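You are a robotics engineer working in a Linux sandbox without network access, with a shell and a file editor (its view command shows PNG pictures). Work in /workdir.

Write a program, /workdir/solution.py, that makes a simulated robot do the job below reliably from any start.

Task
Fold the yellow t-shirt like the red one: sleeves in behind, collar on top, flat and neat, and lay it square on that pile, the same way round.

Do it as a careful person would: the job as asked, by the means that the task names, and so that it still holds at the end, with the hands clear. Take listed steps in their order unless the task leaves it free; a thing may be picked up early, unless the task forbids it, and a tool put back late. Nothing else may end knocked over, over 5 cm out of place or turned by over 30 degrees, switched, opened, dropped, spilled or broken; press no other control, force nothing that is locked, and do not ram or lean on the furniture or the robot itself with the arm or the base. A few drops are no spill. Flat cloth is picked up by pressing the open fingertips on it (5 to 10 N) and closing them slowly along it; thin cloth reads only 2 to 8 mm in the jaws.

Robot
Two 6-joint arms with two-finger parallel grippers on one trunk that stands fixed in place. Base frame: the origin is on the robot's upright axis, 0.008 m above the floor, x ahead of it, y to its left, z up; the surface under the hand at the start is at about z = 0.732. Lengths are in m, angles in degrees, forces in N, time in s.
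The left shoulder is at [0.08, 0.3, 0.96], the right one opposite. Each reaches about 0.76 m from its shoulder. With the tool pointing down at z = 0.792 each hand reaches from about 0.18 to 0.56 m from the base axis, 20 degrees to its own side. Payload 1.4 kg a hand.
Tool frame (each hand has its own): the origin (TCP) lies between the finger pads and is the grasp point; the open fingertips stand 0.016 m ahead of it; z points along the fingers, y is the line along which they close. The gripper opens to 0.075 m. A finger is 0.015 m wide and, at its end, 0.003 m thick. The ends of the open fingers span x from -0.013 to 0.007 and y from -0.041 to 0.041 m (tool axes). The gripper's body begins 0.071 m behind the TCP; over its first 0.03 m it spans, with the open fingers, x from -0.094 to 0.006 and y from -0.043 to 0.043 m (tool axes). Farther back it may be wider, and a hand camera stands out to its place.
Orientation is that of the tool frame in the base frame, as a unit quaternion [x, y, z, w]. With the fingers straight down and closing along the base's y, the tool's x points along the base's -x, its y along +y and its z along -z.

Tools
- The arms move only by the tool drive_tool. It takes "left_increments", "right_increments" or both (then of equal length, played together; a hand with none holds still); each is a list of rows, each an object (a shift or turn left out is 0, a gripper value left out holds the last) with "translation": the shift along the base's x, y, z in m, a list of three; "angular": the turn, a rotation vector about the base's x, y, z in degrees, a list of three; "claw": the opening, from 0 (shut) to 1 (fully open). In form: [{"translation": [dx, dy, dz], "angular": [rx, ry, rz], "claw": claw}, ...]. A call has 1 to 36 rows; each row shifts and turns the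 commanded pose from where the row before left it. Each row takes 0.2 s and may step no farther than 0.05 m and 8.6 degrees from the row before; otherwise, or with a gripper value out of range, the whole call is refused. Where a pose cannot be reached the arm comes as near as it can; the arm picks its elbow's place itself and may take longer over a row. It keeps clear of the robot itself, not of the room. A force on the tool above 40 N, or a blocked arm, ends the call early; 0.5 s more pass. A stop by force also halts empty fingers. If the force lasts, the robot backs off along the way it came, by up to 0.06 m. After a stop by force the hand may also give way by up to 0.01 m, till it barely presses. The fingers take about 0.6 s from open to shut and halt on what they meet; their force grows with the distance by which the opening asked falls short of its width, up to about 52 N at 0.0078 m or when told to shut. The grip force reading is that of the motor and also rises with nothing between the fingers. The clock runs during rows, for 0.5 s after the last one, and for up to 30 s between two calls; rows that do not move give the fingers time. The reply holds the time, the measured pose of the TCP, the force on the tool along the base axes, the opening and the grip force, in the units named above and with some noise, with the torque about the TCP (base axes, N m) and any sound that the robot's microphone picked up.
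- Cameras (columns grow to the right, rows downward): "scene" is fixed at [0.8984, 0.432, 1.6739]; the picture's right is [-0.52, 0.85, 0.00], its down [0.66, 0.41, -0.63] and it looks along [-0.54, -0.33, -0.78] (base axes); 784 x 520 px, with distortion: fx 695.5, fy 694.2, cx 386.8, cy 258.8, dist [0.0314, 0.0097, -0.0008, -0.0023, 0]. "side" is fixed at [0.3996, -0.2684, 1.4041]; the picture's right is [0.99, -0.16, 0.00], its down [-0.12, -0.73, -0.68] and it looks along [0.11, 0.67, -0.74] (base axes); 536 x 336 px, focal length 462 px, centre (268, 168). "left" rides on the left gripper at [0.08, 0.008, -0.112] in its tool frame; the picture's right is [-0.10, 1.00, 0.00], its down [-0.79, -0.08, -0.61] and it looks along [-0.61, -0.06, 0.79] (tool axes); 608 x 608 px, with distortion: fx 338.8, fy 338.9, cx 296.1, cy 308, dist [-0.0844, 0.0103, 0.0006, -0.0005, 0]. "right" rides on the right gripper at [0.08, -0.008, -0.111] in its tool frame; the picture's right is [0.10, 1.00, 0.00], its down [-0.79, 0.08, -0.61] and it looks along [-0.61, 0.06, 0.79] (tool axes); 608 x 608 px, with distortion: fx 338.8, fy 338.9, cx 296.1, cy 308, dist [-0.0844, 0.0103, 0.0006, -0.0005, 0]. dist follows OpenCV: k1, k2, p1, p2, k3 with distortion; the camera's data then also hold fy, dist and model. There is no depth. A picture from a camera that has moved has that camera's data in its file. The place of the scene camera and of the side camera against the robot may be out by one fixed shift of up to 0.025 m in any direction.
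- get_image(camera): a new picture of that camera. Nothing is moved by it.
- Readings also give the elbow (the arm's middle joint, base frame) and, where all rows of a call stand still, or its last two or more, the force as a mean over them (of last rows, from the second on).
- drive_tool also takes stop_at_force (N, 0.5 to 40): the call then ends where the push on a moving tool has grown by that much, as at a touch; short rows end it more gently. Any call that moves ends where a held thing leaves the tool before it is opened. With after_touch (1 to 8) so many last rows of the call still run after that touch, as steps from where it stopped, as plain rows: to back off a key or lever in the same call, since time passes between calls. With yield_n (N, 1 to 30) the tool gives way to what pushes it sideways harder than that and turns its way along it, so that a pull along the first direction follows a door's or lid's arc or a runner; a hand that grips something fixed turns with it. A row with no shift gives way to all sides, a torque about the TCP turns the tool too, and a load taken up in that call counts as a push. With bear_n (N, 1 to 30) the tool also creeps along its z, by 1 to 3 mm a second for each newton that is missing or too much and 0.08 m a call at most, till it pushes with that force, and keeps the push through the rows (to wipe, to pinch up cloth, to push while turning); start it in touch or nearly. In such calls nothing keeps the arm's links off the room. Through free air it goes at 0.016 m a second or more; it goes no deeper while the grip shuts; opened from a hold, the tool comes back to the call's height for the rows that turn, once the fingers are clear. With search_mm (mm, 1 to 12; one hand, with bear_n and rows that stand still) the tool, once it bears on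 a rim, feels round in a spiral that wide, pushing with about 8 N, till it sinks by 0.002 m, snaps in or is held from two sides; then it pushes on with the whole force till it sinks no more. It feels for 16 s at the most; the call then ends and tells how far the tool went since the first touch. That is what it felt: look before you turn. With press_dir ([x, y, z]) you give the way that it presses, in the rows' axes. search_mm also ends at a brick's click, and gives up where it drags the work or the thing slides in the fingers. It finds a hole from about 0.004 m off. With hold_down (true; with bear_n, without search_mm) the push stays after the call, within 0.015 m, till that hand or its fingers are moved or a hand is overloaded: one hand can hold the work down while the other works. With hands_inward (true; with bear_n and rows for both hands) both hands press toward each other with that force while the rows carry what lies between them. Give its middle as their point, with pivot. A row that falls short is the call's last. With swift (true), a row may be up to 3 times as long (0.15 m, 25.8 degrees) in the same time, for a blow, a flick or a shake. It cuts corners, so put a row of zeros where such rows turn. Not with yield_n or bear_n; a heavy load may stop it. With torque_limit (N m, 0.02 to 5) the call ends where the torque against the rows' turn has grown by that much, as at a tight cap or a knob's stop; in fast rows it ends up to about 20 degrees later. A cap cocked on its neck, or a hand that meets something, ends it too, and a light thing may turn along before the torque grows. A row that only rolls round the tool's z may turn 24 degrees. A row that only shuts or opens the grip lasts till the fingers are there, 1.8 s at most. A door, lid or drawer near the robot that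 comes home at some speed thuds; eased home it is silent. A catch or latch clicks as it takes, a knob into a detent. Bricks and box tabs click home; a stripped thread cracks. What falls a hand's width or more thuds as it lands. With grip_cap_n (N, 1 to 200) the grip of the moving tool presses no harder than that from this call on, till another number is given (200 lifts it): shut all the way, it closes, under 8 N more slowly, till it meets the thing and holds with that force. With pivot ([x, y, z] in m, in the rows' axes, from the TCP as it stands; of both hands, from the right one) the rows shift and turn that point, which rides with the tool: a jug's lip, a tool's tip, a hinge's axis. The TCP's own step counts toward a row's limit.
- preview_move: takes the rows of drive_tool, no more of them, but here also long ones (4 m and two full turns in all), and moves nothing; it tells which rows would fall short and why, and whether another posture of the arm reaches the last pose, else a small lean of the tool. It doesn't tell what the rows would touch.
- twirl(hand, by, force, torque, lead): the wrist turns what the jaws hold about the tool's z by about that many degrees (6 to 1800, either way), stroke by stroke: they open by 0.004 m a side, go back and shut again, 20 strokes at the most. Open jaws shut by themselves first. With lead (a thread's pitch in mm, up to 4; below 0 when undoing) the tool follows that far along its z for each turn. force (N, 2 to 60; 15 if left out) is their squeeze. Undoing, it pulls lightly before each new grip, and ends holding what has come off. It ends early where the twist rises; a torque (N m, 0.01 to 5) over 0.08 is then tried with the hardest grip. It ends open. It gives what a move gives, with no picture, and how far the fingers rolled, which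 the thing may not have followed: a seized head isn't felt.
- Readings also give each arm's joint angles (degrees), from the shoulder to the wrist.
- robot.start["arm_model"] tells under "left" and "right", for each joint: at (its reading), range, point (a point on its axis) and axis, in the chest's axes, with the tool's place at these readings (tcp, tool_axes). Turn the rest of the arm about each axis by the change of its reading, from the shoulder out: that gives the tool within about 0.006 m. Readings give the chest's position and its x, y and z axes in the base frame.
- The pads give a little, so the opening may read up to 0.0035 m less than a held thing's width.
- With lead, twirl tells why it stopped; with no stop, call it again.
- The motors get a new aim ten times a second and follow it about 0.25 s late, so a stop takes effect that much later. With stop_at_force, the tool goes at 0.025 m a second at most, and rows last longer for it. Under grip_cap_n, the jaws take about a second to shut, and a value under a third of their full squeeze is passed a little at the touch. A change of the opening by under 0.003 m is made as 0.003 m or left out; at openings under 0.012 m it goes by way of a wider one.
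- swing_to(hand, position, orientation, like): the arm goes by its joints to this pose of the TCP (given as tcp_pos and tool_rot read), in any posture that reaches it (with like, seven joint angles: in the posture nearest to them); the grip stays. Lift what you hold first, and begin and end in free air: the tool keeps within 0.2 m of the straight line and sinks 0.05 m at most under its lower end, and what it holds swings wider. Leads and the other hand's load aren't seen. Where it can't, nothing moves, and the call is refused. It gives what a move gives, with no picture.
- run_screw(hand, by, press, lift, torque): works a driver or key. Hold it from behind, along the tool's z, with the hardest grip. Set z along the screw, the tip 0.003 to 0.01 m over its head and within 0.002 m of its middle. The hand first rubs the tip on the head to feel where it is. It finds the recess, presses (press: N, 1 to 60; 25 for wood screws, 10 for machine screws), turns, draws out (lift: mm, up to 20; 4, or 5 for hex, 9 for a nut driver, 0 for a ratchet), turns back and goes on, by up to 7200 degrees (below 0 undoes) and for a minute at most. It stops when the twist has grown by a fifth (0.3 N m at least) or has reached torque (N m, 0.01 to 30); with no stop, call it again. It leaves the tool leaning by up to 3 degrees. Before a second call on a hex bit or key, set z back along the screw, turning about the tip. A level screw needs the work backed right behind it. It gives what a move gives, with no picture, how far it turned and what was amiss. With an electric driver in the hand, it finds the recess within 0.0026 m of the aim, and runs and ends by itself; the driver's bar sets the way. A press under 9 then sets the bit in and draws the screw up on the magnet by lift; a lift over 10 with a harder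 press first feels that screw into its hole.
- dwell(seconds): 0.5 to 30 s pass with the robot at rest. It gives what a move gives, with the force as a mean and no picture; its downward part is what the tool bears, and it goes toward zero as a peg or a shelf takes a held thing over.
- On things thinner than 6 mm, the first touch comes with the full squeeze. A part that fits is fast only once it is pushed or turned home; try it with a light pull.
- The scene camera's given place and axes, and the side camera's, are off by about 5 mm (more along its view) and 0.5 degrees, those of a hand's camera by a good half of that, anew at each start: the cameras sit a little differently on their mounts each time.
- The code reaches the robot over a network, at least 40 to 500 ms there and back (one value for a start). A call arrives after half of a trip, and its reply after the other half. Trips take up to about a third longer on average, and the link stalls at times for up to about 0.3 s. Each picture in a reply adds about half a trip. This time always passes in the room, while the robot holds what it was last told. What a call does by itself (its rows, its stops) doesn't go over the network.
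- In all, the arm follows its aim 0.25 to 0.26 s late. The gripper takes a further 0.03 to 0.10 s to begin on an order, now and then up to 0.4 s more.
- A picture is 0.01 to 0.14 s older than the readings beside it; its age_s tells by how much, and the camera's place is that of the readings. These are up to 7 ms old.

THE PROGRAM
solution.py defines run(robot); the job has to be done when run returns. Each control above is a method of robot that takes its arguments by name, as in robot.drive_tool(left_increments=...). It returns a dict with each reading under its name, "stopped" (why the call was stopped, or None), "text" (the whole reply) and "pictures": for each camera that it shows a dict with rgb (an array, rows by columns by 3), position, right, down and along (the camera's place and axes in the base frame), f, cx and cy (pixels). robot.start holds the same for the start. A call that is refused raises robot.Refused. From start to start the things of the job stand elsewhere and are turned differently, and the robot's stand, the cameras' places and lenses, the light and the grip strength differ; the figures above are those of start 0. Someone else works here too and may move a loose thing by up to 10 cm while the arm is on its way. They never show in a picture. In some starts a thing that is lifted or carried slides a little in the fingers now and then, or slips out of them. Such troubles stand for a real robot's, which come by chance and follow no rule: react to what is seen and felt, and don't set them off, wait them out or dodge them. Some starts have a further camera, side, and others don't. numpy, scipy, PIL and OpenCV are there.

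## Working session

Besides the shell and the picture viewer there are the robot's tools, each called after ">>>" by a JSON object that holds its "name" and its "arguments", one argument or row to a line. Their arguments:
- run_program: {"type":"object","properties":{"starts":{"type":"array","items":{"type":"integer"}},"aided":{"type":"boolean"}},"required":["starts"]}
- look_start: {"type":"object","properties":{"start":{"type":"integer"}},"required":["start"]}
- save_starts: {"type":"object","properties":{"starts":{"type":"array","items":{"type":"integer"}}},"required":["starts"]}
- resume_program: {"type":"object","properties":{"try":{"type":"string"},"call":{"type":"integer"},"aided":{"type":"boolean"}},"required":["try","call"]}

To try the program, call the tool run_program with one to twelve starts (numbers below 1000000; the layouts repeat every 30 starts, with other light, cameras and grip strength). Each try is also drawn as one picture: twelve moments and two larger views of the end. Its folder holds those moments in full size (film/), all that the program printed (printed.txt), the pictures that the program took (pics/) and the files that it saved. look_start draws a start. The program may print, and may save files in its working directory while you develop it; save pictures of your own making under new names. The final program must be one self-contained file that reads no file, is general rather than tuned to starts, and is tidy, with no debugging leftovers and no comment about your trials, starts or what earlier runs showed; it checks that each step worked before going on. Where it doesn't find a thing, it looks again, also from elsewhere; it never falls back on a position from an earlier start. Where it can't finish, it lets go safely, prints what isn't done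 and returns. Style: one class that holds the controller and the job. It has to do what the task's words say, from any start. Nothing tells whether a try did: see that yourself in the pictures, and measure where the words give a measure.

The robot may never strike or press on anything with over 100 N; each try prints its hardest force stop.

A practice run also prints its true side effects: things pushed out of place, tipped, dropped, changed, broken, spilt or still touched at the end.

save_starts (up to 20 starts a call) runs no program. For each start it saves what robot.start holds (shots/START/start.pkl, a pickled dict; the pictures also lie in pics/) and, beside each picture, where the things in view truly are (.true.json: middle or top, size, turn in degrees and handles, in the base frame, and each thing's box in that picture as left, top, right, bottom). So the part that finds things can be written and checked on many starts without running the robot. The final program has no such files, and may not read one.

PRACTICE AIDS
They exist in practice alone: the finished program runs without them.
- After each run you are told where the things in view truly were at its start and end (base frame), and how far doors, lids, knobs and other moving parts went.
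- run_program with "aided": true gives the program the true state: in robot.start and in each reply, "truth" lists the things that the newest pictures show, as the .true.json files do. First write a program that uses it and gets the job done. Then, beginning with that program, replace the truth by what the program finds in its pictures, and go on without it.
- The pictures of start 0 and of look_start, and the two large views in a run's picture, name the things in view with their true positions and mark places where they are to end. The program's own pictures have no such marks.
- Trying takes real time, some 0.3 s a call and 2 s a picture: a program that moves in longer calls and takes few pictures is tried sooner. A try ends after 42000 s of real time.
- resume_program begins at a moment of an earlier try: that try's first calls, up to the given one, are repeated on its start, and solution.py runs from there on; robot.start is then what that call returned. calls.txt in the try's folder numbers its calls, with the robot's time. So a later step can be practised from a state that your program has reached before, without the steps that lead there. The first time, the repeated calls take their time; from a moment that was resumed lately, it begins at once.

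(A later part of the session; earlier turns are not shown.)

>>> {"name": "run_program", "arguments": {
  "starts": [14,44,74,104,134,164,194,224,254,284,314,344],
  "aided": true
}}

```text
start 14: the program ran to its end; ended at 18 s after 14 calls; force stops 1, the hardest at 40 N; side effects: none; picture: runs/006_start14/film.png
truly, at the start (base frame, m): yellow t-shirt middle [0.476, 0.041, 0.737], its own corners (two of the hem, then the upper outer ends) [[0.286, -0.129, 0.736], [0.257, 0.171, 0.737], [0.554, 0.28, 0.738], [0.599, -0.178, 0.738]], the middle of its top edge [0.655, 0.058, 0.736], 100% lying open; folded red t-shirt middle [0.457, -0.337, 0.765], turned -71.0 degrees; folded white t-shirt middle [0.46, -0.327, 0.745], turned -73.0 degrees
truly, at the end (base frame, m): yellow t-shirt middle [0.476, 0.041, 0.737], its own corners (two of the hem, then the upper outer ends) [[0.286, -0.129, 0.736], [0.257, 0.171, 0.737], [0.554, 0.28, 0.738], [0.599, -0.178, 0.738]], the middle of its top edge [0.655, 0.058, 0.736], 100% lying open; folded red t-shirt middle [0.457, -0.337, 0.765], turned -71.0 degrees; folded white t-shirt middle [0.46, -0.327, 0.745], turned -73.0 degrees
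]
    r tip [ 0.408  -0.2495  0.8694] err [2.  0.5 4.5] [ 0.2 -0.9 -0.6] F [-0.1, -0.4, 1.4] w 0.0749 0.0 q [  8  19   0 104  47  91   8]
over(7) t=3.8 real=3 
    r tip [ 0.3196 -0.1366  0.7629] err [ 2.7 -1.7  3.9] [-0.7 -0.6 -0.3] F [0.7, -0.6, 1.9] w 0.0301 0.1 q [  7  35   0 125  17  46   3]
press(3) t=5.1 real=3 
    r tip [ 0.3186 -0.1363  0.7461] err [ 1.8 -1.4  7.1] [-0.6 -0.2 -0.4] F [-0.8, -3.4, 5.9] w 0.0301 0.3 q [  7  38   0 125  14  46   3]
slide(6) t=6.6 real=5 {'stopped': 'stopped in row 5 (right hand): the force on the tool passed its limit at 40 N (the readings are from after the stop); the commanded pose is now the measured one', 'stops so far': '1, the hardest at 40 N', 'stopped in row 5 (right hand)': 'the force on the tool passed its limit at 40 N (the readings are from after the stop); the commanded pose is now the measured one'}
    r tip [ 0.3221 -0.1248  0.7458] err [  9.4 -34.6   6.9] [-0.9  0.1 -2. ] F [0.1, 0.8, -1.4] w 0.0301 0.1 q [  9  38   0 126  11  46   8]
   pic  [[0.286, -0.129, 0.736], [0.257, 0.171, 0.737], [0.554, 0.28, 0.738], [0.599, -0.178, 0.738]] [0.655, 0.058, 0.736] 0.743 1.0
close(3) t=8.1 real=7 {'stops so far': '1, the hardest at 40 N'}
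    r tip [ 0.3237 -0.1346  0.7404] err [  9.9 -33.8   8.1] [-1.  -0.4 -1.7] F [-2.0, -0.1, 0.6] w 0.0 43.5 q [  8  39   0 125  12  46   5]
   pic  [[0.286, -0.129, 0.736], [0.257, 0.171, 0.737], [0.554, 0.28, 0.738], [0.599, -0.178, 0.738]] [0.655, 0.058, 0.736] 0.743 1.0
arc(16) t=12.2 real=10 {'stops so far': '1, the hardest at 40 N'}
    r tip [ 0.3159 -0.0549  0.7576] err [  9.8 -33.9   9. ] [ 0.2 -1.6 -0.7] F [-2.0, -4.0, 1.4] w 0.0 43.6 q [ 50  43   0  95  48 112  45]
   pic  [[0.286, -0.129, 0.736], [0.257, 0.171, 0.737], [0.554, 0.28, 0.738], [0.599, -0.178, 0.738]] [0.655, 0.058, 0.736] 0.743 1.0
open(6) t=14.4 real=13 {'stops so far': '1, the hardest at 40 N'}
    r tip [ 0.3    -0.0112  0.825 ] err [  9.2 -38.9   0.8] [-1.2 -1.3 -0.5] F [1.7, 2.1, -0.6] w 0.0297 0.0 q [ 56  44   0  78  68 112  51]
survey(8) t=16.8 real=14 {'stops so far': '1, the hardest at 40 N'}
    l tip [0.2766 0.1964 1.0604] err [-0.2 -0.3 -5.2] [-0.   1.2  0.1] F [-0.8, 1.3, -1.9] w 0.0749 0.2 q [ 25 -10   0  92  82  90   0]
    r tip [ 0.2877 -0.191   1.0692] err [ 10.3 -34.    3.4] [-0.3 -1.  -1.7] F [-0.1, 0.3, -0.9] w 0.0745 0.0 q [26 -9  0 88 82 92  3]
   pic  [[0.286, -0.129, 0.736], [0.257, 0.171, 0.737], [0.554, 0.28, 0.738], [0.599, -0.178, 0.738]] [0.655, 0.058, 0.736] 0.743 1.0

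start 44: the program ran to its end; ended at 18 s after 14 calls; force stops 0; side effects: none; picture: runs/006_start44/film.png
truly, at the start (base frame, m): yellow t-shirt middle [0.476, 0.041, 0.749], its own corners (two of the hem, then the upper outer ends) [[0.286, -0.129, 0.749], [0.257, 0.171, 0.75], [0.554, 0.28, 0.75], [0.599, -0.178, 0.75]], the middle of its top edge [0.655, 0.058, 0.749], 100% lying open; folded red t-shirt middle [0.457, -0.337, 0.778], turned -71.0 degrees; folded white t-shirt middle [0.46, -0.327, 0.757], turned -73.0 degrees
truly, at the end (base frame, m): yellow t-shirt middle [0.465, 0.046, 0.751], its own corners (two of the hem, then the upper outer ends) [[0.276, 0.001, 0.763], [0.255, 0.168, 0.749], [0.555, 0.274, 0.75], [0.544, -0.169, 0.749]], the middle of its top edge [0.646, 0.048, 0.749], 92% lying open; folded red t-shirt middle [0.457, -0.337, 0.778], turned -71.0 degrees; folded white t-shirt middle [0.46, -0.327, 0.757], turned -73.0 degrees
exp 1
park(5) t=1.7 real=1 
    l tip [0.3039 0.2976 0.905 ] err [ 1.  -2.3  1. ] [-0.2  0.5  0.2] F [2.2, -0.2, 1.0] w 0.075 0.0 q [  0   5   0 113  62  90   0]
    r tip [ 0.408  -0.2501  0.8675] err [ 2.2 -0.1  2.7] [-0.1 -0.3 -0.2] F [2.1, 1.1, 0.4] w 0.075 0.2 q [  8  19   0 103  47  92   8]
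over(5) t=3.5 real=2 
    r tip [ 0.3194 -0.132   0.7701] err [ 2.9 -0.1  2.3] [-0.4 -0.5 -0.2] F [1.0, -0.9, 1.2] w 0.0304 0.0 q [ 18  27   0 124  23  66  13]
press(3) t=4.9 real=3 
    r tip [ 0.3205 -0.1319  0.7534] err [ 4.  -0.1  5.6] [-0.1 -0.5 -0.1] F [-0.3, -0.9, 4.9] w 0.0304 0.0 q [ 17  30   0 124  20  66  13]
slide(6) t=6.9 real=6 
    r tip [ 0.3199 -0.1284  0.7515] err [  7.5 -39.3   4.5] [-7.9 -0.7 -1.3] F [2.0, -14.9, 17.1] w 0.0313 4.2 q [ 22  30   0 122  23  74  18]
   pic  [[0.286, -0.129, 0.749], [0.257, 0.171, 0.75], [0.554, 0.28, 0.75], [0.599, -0.178, 0.75]] [0.655, 0.058, 0.749] 0.755 1.0
close(3) t=8.8 real=24 
    r tip [ 0.3159 -0.0975  0.7488] err [2.5 3.  3.3] [ 0.1 -0.3  0.2] F [0.1, 0.0, 1.4] w 0.0034 23.8 q [ 23  32   0 123  17  66  19]
   pic  [[0.292, -0.111, 0.755], [0.257, 0.171, 0.749], [0.555, 0.28, 0.75], [0.593, -0.179, 0.75]] [0.654, 0.057, 0.749] 0.766 1.0
arc(8) t=11.7 real=90 
    r tip [ 0.3076 -0.0198  0.7652] err [1.9 0.9 3.8] [ 0.8 -0.   0.2] F [-1.8, -4.6, 1.5] w 0.0034 23.6 q [ 54  47   0  86  54 110  48]
   pic  [[0.274, -0.017, 0.761], [0.255, 0.168, 0.749], [0.555, 0.274, 0.75], [0.544, -0.169, 0.749]] [0.646, 0.048, 0.749] 0.777 0.91
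open(6) t=14.1 real=140 
    r tip [0.2913 0.0256 0.8297] err [ 0.8 -2.3 -7.3] [-1.   0.2  0.4] F [-0.4, -1.8, -0.3] w 0.0298 0.1 q [ 59  51   0  64  76 110  53]
survey(8) t=16.5 real=150 
    l tip [0.2782 0.1963 1.062 ] err [ 1.3 -0.4 -3.6] [-0.1  0.8 -0.1] F [-0.3, 0.9, -1.1] w 0.075 0.1 q [ 25 -10   0  91  82  90   0]
    r tip [ 0.2787 -0.1551  1.0641] err [ 1.7  1.7 -1.6] [-0.3  0.3 -0.1] F [-0.3, 0.9, 0.1] w 0.0744 0.0 q [34 -6  0 87 82 93  9]
   pic  [[0.276, 0.001, 0.763], [0.255, 0.168, 0.749], [0.555, 0.274, 0.75], [0.544, -0.169, 0.749]] [0.646, 0.048, 0.749] 0.778 0.92

start 74: the program ran to its end; ended at 16 s after 16 calls; force stops 0; side effects: none; picture: runs/006_start74/film.png
truly, at the start (base frame, m): yellow t-shirt middle [0.476, 0.041, 0.742], its own corners (two of the hem, then the upper outer ends) [[0.286, -0.129, 0.741], [0.257, 0.171, 0.742], [0.554, 0.28, 0.742], [0.599, -0.178, 0.742]], the middle of its top edge [0.655, 0.058, 0.741], 100% lying open; folded red t-shirt middle [0.457, -0.337, 0.77], turned -71.0 degrees; folded white t-shirt middle [0.46, -0.327, 0.749], turned -73.0 degrees
truly, at the end (base frame, m): yellow t-shirt middle [0.472, 0.07, 0.745], its own corners (two of the hem, then the upper outer ends) [[0.271, -0.019, 0.749], [0.258, 0.169, 0.742], [0.554, 0.28, 0.742], [0.583, 0.078, 0.746]], the middle of its top edge [0.655, 0.058, 0.741], 78% lying open; folded red t-shirt middle [0.457, -0.337, 0.77], turned -71.0 degrees; folded white t-shirt middle [0.46, -0.327, 0.749], turned -73.0 degrees
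exp 2
park(7) t=2.0 real=1 
    l tip [0.3058 0.2999 0.9082] err [ 2.6 -0.1  4.2] [ 0.1 -0.7  0.2] F [0.8, -0.3, 1.6] w 0.075 0.2 q [  0   4   0 113  62  90   0]
    r tip [ 0.4034 -0.2503  0.8657] err [-2.3 -0.2  1. ] [-0.3  0.2 -0.4] F [-1.5, -0.3, 0.7] w 0.075 0.0 q [  8  19   0 104  47  92   8]
over(7) t=4.0 real=3 
    r tip [ 0.5559 -0.1679  0.7651] err [ 3.9 -0.6  8.5] [ 0.6 -0.8 -0.1] F [1.5, 0.0, 1.1] w 0.0401 0.0 q [ 18  51   0  79  29 104  34]
press(2) t=5.1 real=9 
    r tip [ 0.557  -0.1665  0.7413] err [4.9 0.8 9.7] [ 0.7 -1.2  0.1] F [-2.7, -0.2, 2.0] w 0.0401 0.1 q [ 18  53   0  80  25 104  34]
   pic  [[0.287, -0.129, 0.741], [0.257, 0.171, 0.742], [0.554, 0.28, 0.742], [0.6, -0.177, 0.742]] [0.655, 0.058, 0.741] 0.748 1.0
close(6) t=7.1 real=52 
    r tip [ 0.5671 -0.1474  0.7427] err [ 8.2  1.2 11. ] [ 0.4 -1.6 -0.2] F [1.9, 0.3, 3.5] w 0.0019 60.4 q [ 20  56   0  74  28 106  36]
   pic  [[0.289, -0.13, 0.741], [0.258, 0.169, 0.742], [0.554, 0.28, 0.742], [0.594, -0.173, 0.745]] [0.655, 0.058, 0.741] 0.753 1.0
arc1(6) t=9.1 real=90 
    r tip [ 0.5454 -0.0403  0.8407] err [-2.2 -2.4 -6.8] [-0.4  0.8 -0.8] F [-2.4, -2.1, -1.9] w 0.0019 59.9 q [ 31  46   0  71  32 104  23]
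   pic  [[0.288, -0.122, 0.761], [0.258, 0.169, 0.742], [0.554, 0.28, 0.742], [0.581, -0.045, 0.845]] [0.655, 0.058, 0.741] 0.855 0.88
arc2(5) t=11.1 real=128 
    r tip [0.5417 0.0737 0.7628] err [4.4 0.6 9.1] [ 0.4 -0.5 -0.9] F [-0.5, 0.0, 1.7] w 0.0019 60.1 q [39 58  0 73  6 96  7]
   pic  [[0.271, -0.019, 0.748], [0.258, 0.169, 0.742], [0.554, 0.28, 0.742], [0.579, 0.084, 0.764]] [0.655, 0.058, 0.741] 0.78 0.77
open(6) t=13.2 real=158 
    r tip [0.4903 0.0817 0.8161] err [ 2.9  3.1 -2.1] [ 0.1 -0.2  0.2] F [3.7, 3.9, -1.7] w 0.0298 0.0 q [44 46  0 84  9 99 10]
survey(10) t=15.8 real=166 
    l tip [0.2781 0.1981 1.0613] err [ 1.2  1.4 -4.3] [0.1 0.5 0.2] F [1.3, -1.1, 0.1] w 0.075 0.0 q [ 25 -11   0  91  82  90   0]
    r tip [ 0.2803 -0.1557  1.0605] err [ 3.3  1.1 -5.2] [-0.4  0.1 -0. ] F [-2.7, -0.5, -2.5] w 0.075 0.0 q [34 -6  0 88 81 93  8]
   pic  [[0.271, -0.019, 0.749], [0.258, 0.169, 0.742], [0.554, 0.28, 0.742], [0.583, 0.078, 0.746]] [0.655, 0.058, 0.741] 0.779 0.78

start 104: the program ran to its end; ended at 16 s after 16 calls; force stops 0; side effects: none; picture: runs/006_start104/film.png
truly, at the start (base frame, m): yellow t-shirt middle [0.476, 0.041, 0.747], its own corners (two of the hem, then the upper outer ends) [[0.286, -0.129, 0.747], [0.257, 0.171, 0.748], [0.554, 0.28, 0.748], [0.599, -0.178, 0.748]], the middle of its top edge [0.655, 0.058, 0.747], 100% lying open; folded red t-shirt middle [0.457, -0.337, 0.776], turned -71.0 degrees; folded white t-shirt middle [0.46, -0.327, 0.755], turned -73.0 degrees
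truly, at the end (base frame, m): yellow t-shirt middle [0.473, 0.072, 0.75], its own corners (two of the hem, then the upper outer ends) [[0.328, -0.098, 0.749], [0.258, 0.17, 0.748], [0.555, 0.279, 0.748], [0.547, 0.111, 0.768]], the middle of its top edge [0.655, 0.057, 0.747], 78% lying open; folded red t-shirt middle [0.457, -0.337, 0.776], turned -71.0 degrees; folded white t-shirt middle [0.46, -0.327, 0.755], turned -73.0 degrees
exp 3
park(5) t=1.6 real=1 
    l tip [0.3034 0.3003 0.904 ] err [0.5 0.4 0. ] [-0.2  0.3  0.2] F [2.4, -0.5, 0.0] w 0.075 0.2 q [  0   5   0 114  62  90   0]
    r tip [ 0.4058 -0.2495  0.8686] err [-0.1  0.5  3.8] [ 0.  -0.6 -0.5] F [0.7, -0.4, 1.2] w 0.075 0.1 q [  8  19   0 104  47  91   8]
over(7) t=3.7 real=3 
    r tip [ 0.5822 -0.1774  0.7705] err [1.9 1.8 8. ] [ 0.3 -0.5  0.2] F [-3.0, -0.7, 0.6] w 0.0402 0.0 q [ 16  56   0  68  34 104  32]
press(2) t=4.7 real=7 
    r tip [ 0.5835 -0.1779  0.7474] err [3.2 1.3 9.9] [ 0.3 -0.5  0.1] F [0.8, -0.5, 2.3] w 0.0402 0.0 q [ 16  58   0  69  31 104  32]
   pic  [[0.286, -0.129, 0.747], [0.257, 0.171, 0.748], [0.554, 0.28, 0.748], [0.6, -0.178, 0.747]] [0.655, 0.058, 0.747] 0.753 1.0
close(6) t=6.8 real=45 
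    r tip [ 0.5924 -0.1607  0.7486] err [ 5.4 -0.4 11. ] [ 0.4 -1.2 -0.1] F [2.9, -0.6, 1.9] w 0.002 60.2 q [ 17  61   0  64  34 105  34]
   pic  [[0.287, -0.13, 0.747], [0.258, 0.17, 0.748], [0.555, 0.279, 0.748], [0.592, -0.164, 0.746]] [0.655, 0.058, 0.747] 0.756 1.0
arc1(6) t=8.9 real=91 
    r tip [ 0.574  -0.0337  0.8715] err [-0.7  1.5  4.7] [ 0.3 -0.2 -0.9] F [-6.2, -3.7, -1.1] w 0.002 60.1 q [ 30  52   0  56  42 104  22]
   pic  [[0.305, -0.127, 0.747], [0.258, 0.17, 0.748], [0.555, 0.279, 0.748], [0.574, -0.036, 0.867]] [0.655, 0.057, 0.747] 0.876 0.88
arc2(5) t=10.9 real=134 
    r tip [0.5652 0.0907 0.7717] err [ 2.3  0.7 11.9] [ 0.8 -0.8 -0.9] F [1.4, 1.5, 0.9] w 0.002 60.1 q [39 64  0 59 14 96  7]
   pic  [[0.328, -0.097, 0.751], [0.258, 0.17, 0.748], [0.555, 0.279, 0.748], [0.569, 0.088, 0.77]] [0.655, 0.057, 0.747] 0.781 0.78
open(6) t=12.9 real=162 
    r tip [0.5155 0.0972 0.8188] err [ 2.8  1.6 -5.3] [ 0.  -0.   0.2] F [3.7, 3.7, -1.0] w 0.0302 0.1 q [43 52  0 71 15 98  9]
survey(11) t=15.8 real=164 
    l tip [0.2779 0.1953 1.0615] err [ 1.  -1.4 -4.1] [ 0.1  0.8 -0.2] F [0.2, 0.4, -1.0] w 0.075 0.1 q [ 25 -10   0  91  82  90   0]
    r tip [ 0.2785 -0.1573  1.0614] err [ 1.5 -0.4 -4.2] [-0.6  0.3 -0.3] F [-0.3, 0.3, -1.1] w 0.075 0.0 q [34 -6  0 88 81 93  9]
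   pic  [[0.328, -0.098, 0.749], [0.258, 0.17, 0.748], [0.555, 0.279, 0.748], [0.547, 0.111, 0.768]] [0.655, 0.057, 0.747] 0.775 0.78

start 134: the program ran to its end; ended at 15 s after 16 calls; force stops 0; side effects: none; picture: runs/006_start134/film.png
truly, at the start (base frame, m): yellow t-shirt middle [0.476, 0.041, 0.744], its own corners (two of the hem, then the upper outer ends) [[0.286, -0.129, 0.744], [0.257, 0.171, 0.744], [0.554, 0.28, 0.745], [0.599, -0.178, 0.745]], the middle of its top edge [0.655, 0.058, 0.744], 100% lying open; folded red t-shirt middle [0.457, -0.337, 0.772], turned -71.0 degrees; folded white t-shirt middle [0.46, -0.327, 0.752], turned -73.0 degrees
truly, at the end (base frame, m): yellow t-shirt middle [0.471, 0.069, 0.747], its own corners (two of the hem, then the upper outer ends) [[0.272, -0.017, 0.749], [0.258, 0.17, 0.744], [0.555, 0.279, 0.744], [0.542, 0.022, 0.781]], the middle of its top edge [0.654, 0.056, 0.744], 77% lying open; folded red t-shirt middle [0.457, -0.337, 0.772], turned -71.0 degrees; folded white t-shirt middle [0.46, -0.327, 0.752], turned -73.0 degrees
exp 4
park(5) t=1.6 real=1 
    l tip [0.3036 0.3004 0.9046] err [0.7 0.3 0.6] [0.3 0.3 0.3] F [1.9, -0.8, 0.3] w 0.0749 0.0 q [  0   5   0 113  62  90   0]
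    r tip [ 0.4087 -0.2505  0.87  ] err [ 2.8 -0.5  5.2] [-0.1 -0.6 -0.2] F [1.2, 0.9, 0.4] w 0.0749 0.1 q [  8  19   0 103  47  92   8]
over(7) t=3.6 real=2 
    r tip [ 0.527  -0.1542  0.7665] err [3.3 1.4 7.5] [ 0.8 -0.7  0.1] F [-0.1, -0.7, 1.6] w 0.0398 0.1 q [ 20  46   0  87  26 105  37]
press(2) t=4.6 real=9 
    r tip [ 0.5289 -0.1539  0.7438] err [5.2 1.7 9.7] [ 0.8 -0.9 -0. ] F [-0.6, -0.4, 0.8] w 0.0398 0.0 q [ 20  49   0  88  22 105  37]
   pic  [[0.286, -0.129, 0.744], [0.257, 0.171, 0.745], [0.554, 0.28, 0.745], [0.599, -0.178, 0.745]] [0.655, 0.058, 0.744] 0.752 1.0
close(6) t=6.5 real=47 
    r tip [ 0.5382 -0.1361  0.7446] err [ 7.5  0.6 10.4] [ 0.5 -1.8  0.1] F [-2.3, -0.9, 3.1] w 0.0024 43.2 q [ 22  51   0  84  24 106  38]
   pic  [[0.287, -0.13, 0.744], [0.258, 0.17, 0.745], [0.555, 0.279, 0.745], [0.593, -0.177, 0.748]] [0.655, 0.058, 0.744] 0.755 1.0
arc1(5) t=8.2 real=85 
    r tip [ 0.5194 -0.0453  0.8297] err [-1.4 -4.8 -7.4] [-0.4  0.8 -0.8] F [0.7, 0.3, -0.9] w 0.0024 42.7 q [ 32  42   0  82  26 105  24]
   pic  [[0.287, -0.123, 0.76], [0.258, 0.17, 0.744], [0.555, 0.279, 0.744], [0.516, -0.07, 0.789]] [0.654, 0.056, 0.744] 0.838 0.9
arc2(5) t=10.0 real=127 
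    r tip [0.5157 0.0552 0.7619] err [ 3.9 -1.   5.7] [ 0.6 -0.4 -0.9] F [2.3, 2.5, -0.3] w 0.0024 42.7 q [39 52  0 86 -1 96  8]
   pic  [[0.272, -0.017, 0.749], [0.258, 0.17, 0.744], [0.555, 0.279, 0.744], [0.531, 0.013, 0.777]] [0.654, 0.057, 0.744] 0.794 0.77
open(6) t=11.9 real=156 
    r tip [0.4652 0.0641 0.8191] err [ 3.4  2.3 -1.6] [ 0.4 -0.1  0.3] F [2.6, 1.1, -1.2] w 0.0305 0.0 q [44 39  0 95  4 99 10]
survey(10) t=14.6 real=158 
    l tip [0.2775 0.1967 1.0637] err [ 0.5  0.  -2. ] [-0.   0.5 -0. ] F [-0.5, 0.6, -1.4] w 0.0749 0.1 q [ 25 -11   0  91  82  90   0]
    r tip [ 0.2778 -0.1566  1.0627] err [ 0.8  0.2 -3. ] [-0.3  0.1 -0.1] F [-2.3, -0.1, -2.3] w 0.0749 0.1 q [34 -7  0 88 81 93  9]
   pic  [[0.272, -0.017, 0.749], [0.258, 0.17, 0.744], [0.555, 0.279, 0.744], [0.542, 0.022, 0.781]] [0.654, 0.056, 0.744] 0.781 0.77

start 164: the program ran to its end; ended at 16 s after 20 calls; force stops 0; side effects: none; picture: runs/006_start164/film.png
truly, at the start (base frame, m): yellow t-shirt middle [0.476, 0.041, 0.732], its own corners (two of the hem, then the upper outer ends) [[0.286, -0.129, 0.732], [0.257, 0.171, 0.733], [0.554, 0.28, 0.733], [0.599, -0.178, 0.733]], the middle of its top edge [0.655, 0.058, 0.732], 100% lying open; folded red t-shirt middle [0.457, -0.337, 0.761], turned -71.0 degrees; folded white t-shirt middle [0.46, -0.327, 0.74], turned -73.0 degrees
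truly, at the end (base frame, m): yellow t-shirt middle [0.463, 0.062, 0.736], its own corners (two of the hem, then the upper outer ends) [[0.289, -0.028, 0.751], [0.246, 0.148, 0.732], [0.538, 0.27, 0.732], [0.574, 0.08, 0.746]], the middle of its top edge [0.644, 0.05, 0.732], 75% lying open; folded white t-shirt middle [0.46, -0.327, 0.74], turned -73.0 degrees; folded red t-shirt middle [0.457, -0.337, 0.761], turned -71.0 degrees
 0.058, 0.732] 0.738 1.0
close(6) t=8.3 real=68 
    r tip [ 0.5661 -0.1483  0.7331] err [ 7.1  0.3 10.4] [ 0.2 -1.8  0.1] F [1.2, -0.5, 2.3] w 0.002 51.3 q [ 20  57   0  75  26 106  36]
    l tip [ 0.3071 -0.1255  0.7408] err [  4.8 -16.1  17.9] [-3.1 -1.  -0.2] F [-1.5, 0.1, 7.3] w 0.001 41.5 q [61 50  0 88 21 96 20]
   pic  [[0.297, -0.122, 0.732], [0.246, 0.147, 0.732], [0.536, 0.27, 0.732], [0.595, -0.175, 0.734]] [0.647, 0.054, 0.732] 0.74 1.0
arc1(6) t=10.6 real=122 
    r tip [ 0.548  -0.0381  0.8361] err [ 0.3 -0.3 -2.6] [-0.1  0.2 -0.5] F [2.8, 1.4, 0.3] w 0.002 50.8 q [ 31  47   0  72  31 104  22]
    l tip [ 0.2974 -0.0634  0.7757] err [-0.2 -1.6 -5.1] [ 0.5 -0.2 -0.5] F [1.1, -3.2, -1.1] w 0.001 41.7 q [56 45  0 85 43 98 46]
   pic  [[0.29, -0.064, 0.767], [0.246, 0.148, 0.732], [0.538, 0.27, 0.732], [0.547, -0.069, 0.842]] [0.644, 0.05, 0.732] 0.845 0.82
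arc2(5) t=12.2 real=156 {'right hand out of reach, approached as far as the arm can': 'row 3 (row 3: the arm would meet the other arm; short by 0.004 m and 1.0 degrees)'}
    r tip [0.5424 0.047  0.8092] err [  4.7 -23.7  65.4] [ -1.2   3.  -11.4] F [1.2, 0.5, 0.4] w 0.0017 50.9 q [ 38  54   0  69  20 102  15]
    l tip [ 0.293  -0.0236  0.763 ] err [-1.3 -8.3 18.3] [  1.7  -3.7 -12.6] F [0.7, -1.2, -0.4] w 0.001 41.1 q [51 43  0 93 43 94 59]
   pic  [[0.285, -0.027, 0.758], [0.246, 0.148, 0.732], [0.538, 0.27, 0.732], [0.577, 0.037, 0.816]] [0.644, 0.05, 0.732] 0.823 0.75
open(6) t=13.7 real=180 {'right hand out of reach, approached as far as the arm can': 'row 3 (row 3: the arm would meet the other arm; short by 0.012 m and 0.0 degrees)'}
    r tip [0.5376 0.0558 0.8089] err [ 49.8 -20.4   0.5] [ -1.    3.2 -10.8] F [-2.6, -2.7, 0.4] w 0.0297 0.0 q [ 39  54   0  68  20 102  16]
    l tip [ 0.284  -0.0068  0.7696] err [  2.7 -18.5 -55.1] [  1.7  -3.4 -12. ] F [2.1, -2.7, -0.8] w 0.0297 0.1 q [50 38  0 99 42 94 59]
survey(11) t=15.2 real=185 {'left hand out of reach, approached as far as the arm can': 'row 2 (row 2: the arm would meet the other arm; short by 0.012 m and 2.0 degrees)'}
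    l tip [0.2859 0.0176 0.8124] err [  11.1 -182.4 -252.1] [ 1.8 11.3 26.3] F [0.5, 0.4, 0.8] w 0.0386 0.1 q [ 49  28   0 104  43  95  50]
    r tip [0.5057 0.0153 0.8491] err [ 224.6  171.8 -219.5] [  5.6 -16.2  -6.7] F [2.8, 2.1, -1.0] w 0.038 0.1 q [ 38  42   0  78  26 102  16]
   pic  [[0.289, -0.028, 0.751], [0.246, 0.148, 0.732], [0.538, 0.27, 0.732], [0.574, 0.08, 0.746]] [0.644, 0.05, 0.732] 0.764 0.75

start 194: the program ran to its end; ended at 23 s after 20 calls; force stops 0; side effects: none; picture: runs/006_start194/film.png
truly, at the start (base frame, m): yellow t-shirt middle [0.476, 0.041, 0.736], its own corners (two of the hem, then the upper outer ends) [[0.286, -0.129, 0.735], [0.257, 0.171, 0.736], [0.554, 0.28, 0.736], [0.599, -0.178, 0.736]], the middle of its top edge [0.655, 0.058, 0.735], 100% lying open; folded red t-shirt middle [0.457, -0.337, 0.764], turned -71.0 degrees; folded white t-shirt middle [0.46, -0.327, 0.743], turned -73.0 degrees
truly, at the end (base frame, m): yellow t-shirt middle [0.462, 0.062, 0.738], its own corners (two of the hem, then the upper outer ends) [[0.28, -0.022, 0.748], [0.245, 0.146, 0.735], [0.536, 0.269, 0.735], [0.547, 0.118, 0.747]], the middle of its top edge [0.644, 0.051, 0.735], 75% lying open; folded red t-shirt middle [0.457, -0.337, 0.764], turned -71.0 degrees; folded white t-shirt middle [0.46, -0.327, 0.743], turned -73.0 degrees
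 60.0 q [ 17  62   0  64  32 104  34]
    l tip [ 0.3065 -0.1258  0.7443] err [  4.1 -16.3  18.3] [-3.4 -1.2 -0.1] F [-0.8, -0.8, 5.9] w 0.0011 37.2 q [61 49  0 88 21 96 20]
   pic  [[0.296, -0.123, 0.735], [0.245, 0.146, 0.735], [0.534, 0.269, 0.735], [0.606, -0.167, 0.734]] [0.646, 0.054, 0.735] 0.747 1.0
arc1(6) t=13.2 real=171 
    r tip [ 0.5778 -0.0368  0.8571] err [ 3.  -1.7  2.3] [ 0.5 -0.3 -0.6] F [2.9, 1.4, -0.1] w 0.0018 60.0 q [ 30  52   0  58  38 103  21]
    l tip [ 0.2996 -0.0622  0.7796] err [ 2.  -0.4 -4.2] [ 0.5 -0.1 -0.6] F [1.4, -0.3, -0.8] w 0.0011 36.9 q [56 44  0 85 44 97 45]
   pic  [[0.288, -0.06, 0.771], [0.245, 0.146, 0.735], [0.536, 0.269, 0.735], [0.589, -0.031, 0.856]] [0.644, 0.051, 0.735] 0.864 0.82
arc2(5) t=16.7 real=218 {'right hand out of reach, approached as far as the arm can': 'row 4 (row 4: the arm would meet the other arm; short by 0.022 m and 4.0 degrees)'}
    r tip [0.5641 0.0702 0.8071] err [  1.  -17.8  60.2] [-1.4  2.6 -9.2] F [1.5, 0.5, 0.9] w 0.0018 59.6 q [ 39  62   0  54  27 101  13]
    l tip [ 0.2953 -0.0183  0.7593] err [ 1.4 -3.2 11.7] [ 1.  -2.3 -6.5] F [0.3, -1.1, -0.5] w 0.0011 36.7 q [49 42  0 94 42 92 63]
   pic  [[0.285, -0.022, 0.755], [0.245, 0.146, 0.735], [0.536, 0.269, 0.735], [0.575, 0.077, 0.807]] [0.644, 0.051, 0.735] 0.814 0.75
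open(6) t=19.9 real=249 {'left hand out of reach, approached as far as the arm can': 'row 5 (row 5: the arm would meet the other arm; short by 0.01 m and 0.0 degrees)'}
    r tip [0.531  0.0878 0.8292] err [18.  -5.9 17.9] [-1.7  3.1 -8. ] F [5.5, 3.9, -0.6] w 0.0302 0.0 q [ 42  57   0  58  29 102  15]
    l tip [0.2769 0.0122 0.7903] err [ -3.8   0.2 -37.3] [ 1.3 -1.6 -5.8] F [-1.1, 0.2, -2.1] w 0.0302 0.1 q [ 48  33   0 103  44  92  63]
survey(11) t=21.4 real=250 {'left hand out of reach, approached as far as the arm can': 'row 3 (row 3: the arm would meet the other arm; short by 0.027 m and 4.0 degrees)', 'right hand out of reach, approached as far as the arm can': 'row 3 (row 3: the arm would meet the other arm; short by 0.032 m and 2.0 degrees)'}
    l tip [0.2775 0.0444 0.8367] err [   3.2 -155.9 -227.6] [ 1.7 13.3 30.5] F [0.7, -0.9, -0.6] w 0.0425 0.1 q [ 46  22   0 108  47  93  52]
    r tip [0.4877 0.0398 0.8894] err [ 206.7  195.7 -179.3] [  6.5 -16.2  -4.2] F [2.6, 2.6, -0.1] w 0.0425 0.1 q [ 41  40   0  74  33 102  17]
   pic  [[0.28, -0.022, 0.748], [0.245, 0.146, 0.735], [0.536, 0.269, 0.735], [0.547, 0.118, 0.747]] [0.644, 0.051, 0.735] 0.769 0.75

start 224: the program ran to its end; ended at 24 s after 20 calls; force stops 0; side effects: none; picture: runs/006_start224/film.png
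truly, at the start (base frame, m): yellow t-shirt middle [0.476, 0.041, 0.736], its own corners (two of the hem, then the upper outer ends) [[0.286, -0.129, 0.735], [0.257, 0.171, 0.736], [0.554, 0.28, 0.737], [0.599, -0.178, 0.737]], the middle of its top edge [0.655, 0.058, 0.735], 100% lying open; folded red t-shirt middle [0.457, -0.337, 0.764], turned -71.0 degrees; folded white t-shirt middle [0.46, -0.327, 0.743], turned -73.0 degrees
truly, at the end (base frame, m): yellow t-shirt middle [0.463, 0.06, 0.739], its own corners (two of the hem, then the upper outer ends) [[0.28, -0.027, 0.751], [0.247, 0.152, 0.735], [0.541, 0.271, 0.735], [0.566, 0.048, 0.751]], the middle of its top edge [0.644, 0.05, 0.735], 77% lying open; folded white t-shirt middle [0.46, -0.327, 0.743], turned -73.0 degrees; folded red t-shirt middle [0.457, -0.337, 0.764], turned -71.0 degrees
60   0  69  30 105  35]
    l tip [ 0.3072 -0.1243  0.7443] err [  4.8 -14.9  18.4] [-3.1 -1.3  0.1] F [-1.7, 1.5, 7.4] w 0.001 36.6 q [61 49  0 88 21 97 20]
   pic  [[0.297, -0.122, 0.736], [0.248, 0.151, 0.736], [0.538, 0.271, 0.735], [0.592, -0.163, 0.735]] [0.649, 0.055, 0.735] 0.745 1.0
arc1(5) t=13.9 real=160 
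    r tip [ 0.5607 -0.0363  0.8151] err [-0.6  0.2  2.5] [ 0.4 -0.1 -0.7] F [-4.3, -2.4, -0.7] w 0.0019 55.3 q [ 31  51   0  70  28 104  22]
    l tip [ 0.2976 -0.0625  0.78  ] err [-0.  -0.7 -3.8] [ 0.4 -0.2 -0.5] F [-0.6, 1.7, -0.3] w 0.001 36.1 q [56 44  0 85 44 98 46]
   pic  [[0.286, -0.061, 0.771], [0.248, 0.152, 0.735], [0.541, 0.271, 0.735], [0.574, -0.045, 0.812]] [0.645, 0.05, 0.735] 0.821 0.85
arc2(5) t=17.5 real=221 {'right hand out of reach, approached as far as the arm can': 'row 3 (row 3: the arm would meet the other arm; short by 0.016 m and 3.0 degrees)'}
    r tip [0.5531 0.0421 0.7997] err [  2.8 -36.4  53.1] [ -1.6   4.1 -13.8] F [-3.8, -2.2, 0.2] w 0.0019 55.5 q [ 37  57   0  64  23 102  17]
    l tip [ 0.2938 -0.0245  0.7673] err [-0.6 -9.2 19.5] [  1.7  -3.8 -12.5] F [1.8, -1.3, -0.3] w 0.001 36.6 q [51 42  0 92 44 94 59]
   pic  [[0.284, -0.027, 0.761], [0.248, 0.152, 0.735], [0.541, 0.271, 0.735], [0.568, 0.035, 0.797]] [0.644, 0.05, 0.735] 0.805 0.77
open(6) t=20.7 real=258 {'left hand out of reach, approached as far as the arm can': 'row 5 (row 5: the arm would meet the other arm; short by 0.011 m and 0.0 degrees)'}
    r tip [0.5257 0.0608 0.8249] err [ 25.2 -23.4  13.7] [ -1.7   3.9 -12.9] F [7.0, 4.6, -1.7] w 0.0296 0.1 q [ 41  52   0  67  26 104  19]
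    l tip [0.2767 0.0043 0.8015] err [ -4.5  -7.4 -26.2] [  1.7  -3.2 -11.9] F [-1.7, -0.1, -0.1] w 0.0301 0.0 q [ 50  32   0 100  46  94  59]
survey(11) t=22.4 real=259 {'left hand out of reach, approached as far as the arm can': 'row 1 (row 1: the arm would meet the other arm; short by 0.013 m and 2.0 degrees)', 'right hand out of reach, approached as far as the arm can': 'row 1 (row 1: the arm would meet the other arm; short by 0.02 m and 1.0 degrees)'}
    l tip [0.2754 0.0058 0.8184] err [   1.2 -194.4 -245.9] [ 1.6 13.9 30.3] F [-1.5, -2.6, 1.8] w 0.0342 0.5 q [ 50  29   0 102  46  93  56]
    r tip [0.5239 0.0571 0.8473] err [ 242.   213.2 -222.2] [  8.4 -19.7  -7.6] F [4.9, 3.2, -0.2] w 0.0345 0.0 q [ 41  48   0  70  25 104  19]
   pic  [[0.28, -0.027, 0.751], [0.247, 0.152, 0.735], [0.541, 0.271, 0.735], [0.566, 0.048, 0.751]] [0.644, 0.05, 0.735] 0.768 0.77

start 254: the program ran to its end; ended at 14 s after 10 calls; force stops 0; side effects: none; picture: runs/006_start254/film.png
truly, at the start (base frame, m): yellow t-shirt middle [0.476, 0.041, 0.739], its own corners (two of the hem, then the upper outer ends) [[0.286, -0.129, 0.738], [0.257, 0.171, 0.739], [0.554, 0.28, 0.739], [0.599, -0.178, 0.739]], the middle of its top edge [0.655, 0.058, 0.738], 100% lying open; folded red t-shirt middle [0.457, -0.337, 0.767], turned -71.0 degrees; folded white t-shirt middle [0.46, -0.327, 0.746], turned -73.0 degrees
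truly, at the end (base frame, m): yellow t-shirt middle [0.456, 0.149, 0.739], its own corners (two of the hem, then the upper outer ends) [[0.274, -0.018, 0.738], [0.248, 0.281, 0.738], [0.545, 0.382, 0.738], [0.548, -0.071, 0.738]], the middle of its top edge [0.634, 0.156, 0.738], 100% lying open; folded red t-shirt middle [0.457, -0.337, 0.767], turned -71.0 degrees; folded white t-shirt middle [0.46, -0.327, 0.746], turned -73.0 degrees
exp 8
park(7) t=2.1 real=1 
    l tip [0.3029 0.3002 0.9039] err [ 0.   0.1 -0.1] [0.3 0.3 0.2] F [1.6, -0.3, 1.1] w 0.0749 0.1 q [  0   5   0 114  62  90   0]
    r tip [ 0.4066 -0.25    0.8688] err [0.7 0.  4. ] [ 0.  -0.6 -0.3] F [-2.3, 0.8, 0.3] w 0.0749 0.0 q [  8  19   0 104  47  92   8]
over(9) t=4.6 real=3 
    l tip [0.4638 0.1408 0.7585] err [2.7 1.  4.9] [-0.2 -0.6  0.6] F [0.1, -0.6, 1.5] w 0.0749 0.1 q [ 21  32   0 119  -4  88  -2]
    r tip [ 0.4845 -0.0592  0.76  ] err [4.2 0.1 6.4] [ 0.3 -0.4 -0.5] F [1.3, 0.5, 1.6] w 0.0749 0.1 q [ 29  41   0 103   4  87  -5]
press(2) t=5.7 real=15 
    l tip [0.4732 0.1373 0.7447] err [11.7 -2.4 15.6] [-0.8 -2.7  0.6] F [-1.3, 0.5, 6.0] w 0.0749 0.0 q [ 21  36   0 119 -10  89  -2]
    r tip [ 0.4863 -0.0572  0.7386] err [5.9 2.  9.9] [ 0.7 -0.9 -0.4] F [-0.5, -0.1, 1.2] w 0.0749 0.0 q [ 29  44   0 104   0  86  -5]
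slide(10) t=8.4 real=69 
    l tip [0.456  0.2506 0.7439] err [24.1 -8.7 14.3] [-1.4 -5.1 -1. ] F [2.2, -1.5, 3.0] w 0.0749 0.0 q [  3  30   0 133 -18  77 -18]
    r tip [0.4588 0.062  0.7402] err [ 8.3  1.1 11.3] [ 1.  -1.5 -0.1] F [-2.4, -4.7, 2.7] w 0.0749 0.1 q [43 52  0 88  7 94  6]
   pic  [[0.276, -0.019, 0.738], [0.25, 0.28, 0.738], [0.554, 0.377, 0.738], [0.544, -0.073, 0.739]] [0.638, 0.149, 0.738] 0.756 1.0
up(3) t=10.1 real=102 
    l tip [0.4266 0.2583 0.7831] err [-4.2 -1.3 -5.3] [-0.5  0.8 -0.2] F [-0.1, 0.3, -1.0] w 0.0749 0.1 q [  3  19   0 132   0  78 -19]
    r tip [0.45   0.0555 0.7798] err [-0.1 -5.  -8.5] [-0.9  0.5  0. ] F [-0.2, 0.3, -1.6] w 0.0749 0.1 q [43 46  0 86 16 94  6]
survey(10) t=12.7 real=104 
    l tip [0.2752 0.1978 1.0661] err [-1.9  1.2  0.3] [-0.4 -0.3  0. ] F [-0.7, 1.2, -2.3] w 0.0749 0.1 q [ 25 -12   0  91  82  90   0]
    r tip [ 0.2782 -0.1559  1.0621] err [ 1.2  0.9 -3.5] [-0.4  0.4 -0.1] F [-0.7, 0.4, -1.8] w 0.0749 0.1 q [34 -6  0 88 82 93  9]
   pic  [[0.274, -0.018, 0.738], [0.248, 0.281, 0.738], [0.545, 0.382, 0.738], [0.548, -0.071, 0.738]] [0.634, 0.156, 0.738] 0.754 1.0

start 284: the program ran to its end; ended at 14 s after 10 calls; force stops 0; side effects: none; picture: runs/006_start284/film.png
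truly, at the start (base frame, m): yellow t-shirt middle [0.476, 0.041, 0.736], its own corners (two of the hem, then the upper outer ends) [[0.286, -0.129, 0.735], [0.257, 0.171, 0.736], [0.554, 0.28, 0.736], [0.599, -0.178, 0.736]], the middle of its top edge [0.655, 0.058, 0.735], 100% lying open; folded red t-shirt middle [0.457, -0.337, 0.764], turned -71.0 degrees; folded white t-shirt middle [0.46, -0.327, 0.743], turned -73.0 degrees
truly, at the end (base frame, m): yellow t-shirt middle [0.459, 0.143, 0.737], its own corners (two of the hem, then the upper outer ends) [[0.293, -0.033, 0.736], [0.249, 0.265, 0.735], [0.547, 0.379, 0.735], [0.547, -0.076, 0.735]], the middle of its top edge [0.633, 0.151, 0.735], 99% lying open; folded red t-shirt middle [0.457, -0.337, 0.764], turned -71.0 degrees; folded white t-shirt middle [0.46, -0.327, 0.743], turned -73.0 degrees
exp 9
park(5) t=1.7 real=1 
    l tip [0.3038 0.2998 0.9059] err [ 0.7 -0.2  1.9] [ 0.  -0.5  0.3] F [0.0, -0.5, 1.2] w 0.075 0.1 q [  0   4   0 114  62  90   0]
    r tip [ 0.4075 -0.2498  0.87  ] err [1.7 0.3 5.2] [-0.3 -0.1 -0.5] F [-0.5, -0.2, 2.0] w 0.075 0.1 q [  8  19   0 103  48  92   8]
over(9) t=4.3 real=3 
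    l tip [0.4648 0.1397 0.7562] err [ 3.7 -0.1  5.6] [-0.1 -0.6  0.6] F [-0.1, -0.4, 1.5] w 0.0 46.4 q [ 21  33   0 119  -4  89  -2]
    r tip [ 0.4852 -0.0599  0.7578] err [ 4.8 -0.6  7.2] [ 0.2 -0.6 -0.5] F [0.4, 0.7, 1.5] w 0.0 43.9 q [ 29  41   0 103   3  87  -5]
press(2) t=5.5 real=15 
    l tip [0.4737 0.1372 0.7422] err [12.1 -2.5 16.1] [-1.  -2.8  0.7] F [-0.2, 0.4, 4.3] w 0.0 45.6 q [ 21  36   0 119 -10  89  -2]
    r tip [ 0.487  -0.0581  0.7353] err [6.5 1.2 9.5] [ 0.5 -1.1 -0.5] F [-1.4, -1.1, 2.5] w 0.0 44.3 q [ 29  44   0 104  -1  87  -5]
slide(10) t=8.3 real=77 
    l tip [0.4541 0.25   0.7408] err [22.3 -9.2 14.2] [-2.  -4.8 -0.8] F [1.2, -1.5, 2.9] w 0.0 46.2 q [  3  30   0 133 -18  77 -18]
    r tip [0.4591 0.0632 0.7369] err [ 8.6  2.3 11. ] [ 1.1 -1.7 -0.1] F [-3.0, -2.7, 2.4] w 0.0 43.8 q [43 52  0 88  6 95  6]
   pic  [[0.293, -0.033, 0.736], [0.25, 0.265, 0.735], [0.552, 0.374, 0.735], [0.543, -0.078, 0.736]] [0.637, 0.146, 0.735] 0.758 0.99
up(3) t=10.1 real=111 
    l tip [0.4252 0.2574 0.7801] err [-5.5 -2.2 -5.3] [-0.5  0.9  0. ] F [0.6, -0.2, -1.2] w 0.0 45.7 q [  3  19   0 132  -1  78 -18]
    r tip [0.4504 0.0555 0.7759] err [ 0.3 -5.  -9.5] [-1.   0.4 -0. ] F [0.6, -1.1, -0.1] w 0.0 43.8 q [43 47  0 86 16 94  6]
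survey(10) t=12.8 real=113 
    l tip [0.275  0.1973 1.0656] err [-2.1  0.6 -0.1] [-0.  -0.3 -0.3] F [0.9, 0.3, 0.0] w 0.075 0.1 q [ 26 -12   0  91  82  90   0]
    r tip [ 0.2774 -0.1567  1.0628] err [ 0.3  0.1 -2.9] [-0.4  0.1 -0.3] F [-0.9, -0.4, -2.8] w 0.075 0.2 q [34 -7  0 88 82 93  9]
   pic  [[0.293, -0.033, 0.736], [0.249, 0.265, 0.735], [0.547, 0.379, 0.735], [0.547, -0.076, 0.735]] [0.633, 0.151, 0.735] 0.759 0.99

start 314: the program ran to its end; ended at 12 s after 10 calls; force stops 0; side effects: none; picture: runs/006_start314/film.png
truly, at the start (base frame, m): yellow t-shirt middle [0.476, 0.041, 0.733], its own corners (two of the hem, then the upper outer ends) [[0.286, -0.129, 0.733], [0.257, 0.171, 0.733], [0.554, 0.28, 0.734], [0.599, -0.178, 0.734]], the middle of its top edge [0.655, 0.058, 0.732], 100% lying open; folded red t-shirt middle [0.457, -0.337, 0.761], turned -71.0 degrees; folded white t-shirt middle [0.46, -0.327, 0.741], turned -73.0 degrees
truly, at the end (base frame, m): yellow t-shirt middle [0.459, 0.058, 0.734], its own corners (two of the hem, then the upper outer ends) [[0.257, -0.073, 0.733], [0.285, 0.211, 0.733], [0.595, 0.268, 0.732], [0.497, -0.174, 0.733]], the middle of its top edge [0.631, 0.028, 0.732], 96% lying open; folded red t-shirt middle [0.457, -0.337, 0.761], turned -71.0 degrees; folded white t-shirt middle [0.46, -0.327, 0.741], turned -73.0 degrees
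exp 10
park(6) t=1.9 real=1 
    l tip [0.3037 0.2996 0.9071] err [ 0.5 -0.4  3.1] [-0.1 -0.6  0.2] F [0.1, 0.5, 2.0] w 0.075 0.0 q [  0   4   0 114  62  90   0]
    r tip [ 0.4076 -0.25    0.8695] err [1.7 0.  4.7] [ 0.  -0.7 -0.5] F [-0.4, -0.4, 1.2] w 0.075 0.1 q [  8  19   0 104  47  92   8]
over(9) t=4.3 real=3 
    l tip [0.464 0.139 0.753] err [ 2.9 -0.8  4.8] [-0.1 -0.8  0.5] F [-0.5, -0.1, 1.7] w 0.075 0.0 q [ 21  33   0 119  -5  89  -2]
    r tip [ 0.4841 -0.0588  0.7554] err [3.7 0.5 7.2] [ 0.2 -0.7 -0.5] F [-0.1, -0.5, 1.2] w 0.075 0.0 q [ 29  41   0 104   3  87  -5]
press(2) t=5.3 real=15 
    l tip [0.4727 0.1365 0.7392] err [11.2 -3.1 15.7] [-0.7 -2.6  0.3] F [-1.4, 0.9, 6.5] w 0.075 0.1 q [ 21  36   0 120 -11  89  -2]
    r tip [ 0.4866 -0.0573  0.734 ] err [ 6.1  1.9 10.7] [ 0.7 -1.2 -0.5] F [-0.3, -1.1, 2.8] w 0.075 0.2 q [ 29  44   0 104  -2  87  -5]
slide(10) t=8.0 real=73 
    l tip [0.4783 0.158  0.7386] err [12.2 -8.7 14.9] [-1.7 -3.  -0.4] F [-2.8, -0.3, 5.1] w 0.0749 0.1 q [ 14  37   0 118  -7  74 -26]
    r tip [ 0.4347 -0.0209  0.7344] err [18.4  5.6 10.6] [ 1.1 -3.8 -0.3] F [2.4, 0.7, 1.6] w 0.075 0.1 q [ 41  41   0 112  -6 104  21]
   pic  [[0.261, -0.076, 0.733], [0.285, 0.212, 0.733], [0.593, 0.269, 0.733], [0.498, -0.173, 0.734]] [0.633, 0.029, 0.732] 0.753 0.96
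up(3) t=9.3 real=100 
    l tip [0.4607 0.1657 0.7768] err [-4.6 -1.3 -6.1] [-0.2  1.  -0.1] F [2.2, 0.1, -1.6] w 0.075 0.0 q [ 14  30   0 116   6  74 -26]
    r tip [ 0.4142 -0.0317  0.7752] err [-1.2 -4.8 -7.7] [-1.2  0.6 -0. ] F [-0.6, -0.2, -1.6] w 0.075 0.1 q [ 41  33   0 111   8 104  22]
survey(9) t=11.7 real=101 
    l tip [0.2774 0.1969 1.063 ] err [ 0.5  0.2 -2.6] [ 0.2  0.6 -0.4] F [0.0, 0.7, -1.5] w 0.075 0.0 q [ 25 -10   0  91  82  90   0]
    r tip [ 0.2778 -0.1567  1.0618] err [ 0.8  0.2 -3.8] [-0.5  0.3 -0.3] F [-2.5, -0.2, -1.9] w 0.075 0.1 q [34 -6  0 88 82 93  9]
   pic  [[0.257, -0.073, 0.733], [0.285, 0.211, 0.733], [0.595, 0.268, 0.732], [0.497, -0.174, 0.733]] [0.631, 0.028, 0.732] 0.754 0.96

start 344: the program ran to its end; ended at 11 s after 10 calls; force stops 0; side effects: none; picture: runs/006_start344/film.png
truly, at the start (base frame, m): yellow t-shirt middle [0.476, 0.041, 0.749], its own corners (two of the hem, then the upper outer ends) [[0.286, -0.129, 0.748], [0.257, 0.171, 0.749], [0.554, 0.28, 0.75], [0.599, -0.178, 0.75]], the middle of its top edge [0.655, 0.058, 0.748], 100% lying open; folded red t-shirt middle [0.457, -0.337, 0.777], turned -71.0 degrees; folded white t-shirt middle [0.46, -0.327, 0.757], turned -73.0 degrees
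truly, at the end (base frame, m): yellow t-shirt middle [0.462, 0.13, 0.749], its own corners (two of the hem, then the upper outer ends) [[0.331, -0.077, 0.748], [0.226, 0.205, 0.748], [0.488, 0.377, 0.749], [0.609, -0.059, 0.748]], the middle of its top edge [0.632, 0.182, 0.748], 100% lying open; folded red t-shirt middle [0.457, -0.337, 0.777], turned -71.0 degrees; folded white t-shirt middle [0.46, -0.327, 0.757], turned -73.0 degrees
exp 11
park(5) t=1.6 real=1 
    l tip [0.3015 0.3007 0.9027] err [-1.4  0.7 -1.3] [0.1 0.3 0.3] F [1.1, -0.3, 1.0] w 0.075 0.1 q [  0   4   0 114  62  90   0]
    r tip [ 0.4072 -0.2487  0.8656] err [1.3 1.3 0.8] [ 0.  -0.6 -0.5] F [-0.5, 0.9, 1.3] w 0.075 0.1 q [  8  19   0 104  46  92   9]
over(8) t=3.7 real=3 
    l tip [0.464  0.1387 0.7695] err [ 2.9 -1.1  5.9] [-0.1 -0.6  0.4] F [-1.5, 1.2, 1.0] w 0.075 0.1 q [ 21  31   0 119  -2  89  -2]
    r tip [ 0.4831 -0.0592  0.7707] err [2.7 0.1 7. ] [ 0.4 -0.6 -0.5] F [-1.5, -0.7, 1.0] w 0.075 0.1 q [ 29  39   0 103   5  87  -5]
press(2) t=4.7 real=20 
    l tip [0.4811 0.1332 0.7552] err [19.2 -6.3 23.8] [-1.4 -4.4  0.4] F [-3.1, 1.9, 8.3] w 0.075 0.1 q [ 21  34   0 119 -10  89  -2]
    r tip [ 0.4904 -0.0532  0.7485] err [ 9.8  5.8 17.5] [ 1.6 -2.1 -0.1] F [-0.5, -0.3, 2.9] w 0.075 0.1 q [ 29  43   0 104  -1  86  -5]
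slide(10) t=7.2 real=83 
    l tip [0.444  0.2207 0.7557] err [ 36.9 -12.5  23.5] [-1.9 -8.  -1.6] F [2.1, -1.3, 4.8] w 0.0748 0.0 q [ 12  26   0 139 -25  90   1]
    r tip [0.4903 0.0516 0.7506] err [13.9  4.9 19.4] [ 1.9 -3.  -1.2] F [-2.9, -4.5, 4.4] w 0.0748 0.0 q [ 38  53   0  84   8  84 -10]
   pic  [[0.335, -0.076, 0.748], [0.236, 0.208, 0.748], [0.507, 0.369, 0.748], [0.597, -0.068, 0.749]] [0.643, 0.168, 0.748] 0.768 1.0
up(3) t=8.5 real=109 
    l tip [0.4012 0.2345 0.7925] err [-4.2  0.7 -5.9] [-0.1  0.9 -0.5] F [-0.1, -0.8, -2.7] w 0.075 0.1 q [ 11  13   0 138  -2  90   1]
    r tip [0.4744 0.0427 0.789 ] err [-1.2 -3.6 -9.4] [-0.7  0.5 -0.8] F [-0.5, -0.7, -1.9] w 0.075 0.0 q [ 38  47   0  82  20  84 -10]
survey(10) t=11.2 real=112 
    l tip [0.2746 0.1982 1.0648] err [-2.5  1.5 -0.9] [ 0.1 -0.2 -0. ] F [-0.9, 1.7, -0.5] w 0.075 0.1 q [ 26 -12   0  91  82  90   0]
    r tip [ 0.277  -0.1554  1.0624] err [ 0.2  1.3 -3.2] [-0.4  0.8  0.7] F [-0.4, 0.4, -0.5] w 0.075 0.0 q [34 -6  0 87 82 92  8]
   pic  [[0.331, -0.077, 0.748], [0.226, 0.205, 0.748], [0.488, 0.377, 0.749], [0.609, -0.059, 0.748]] [0.632, 0.182, 0.748] 0.767 1.0
```

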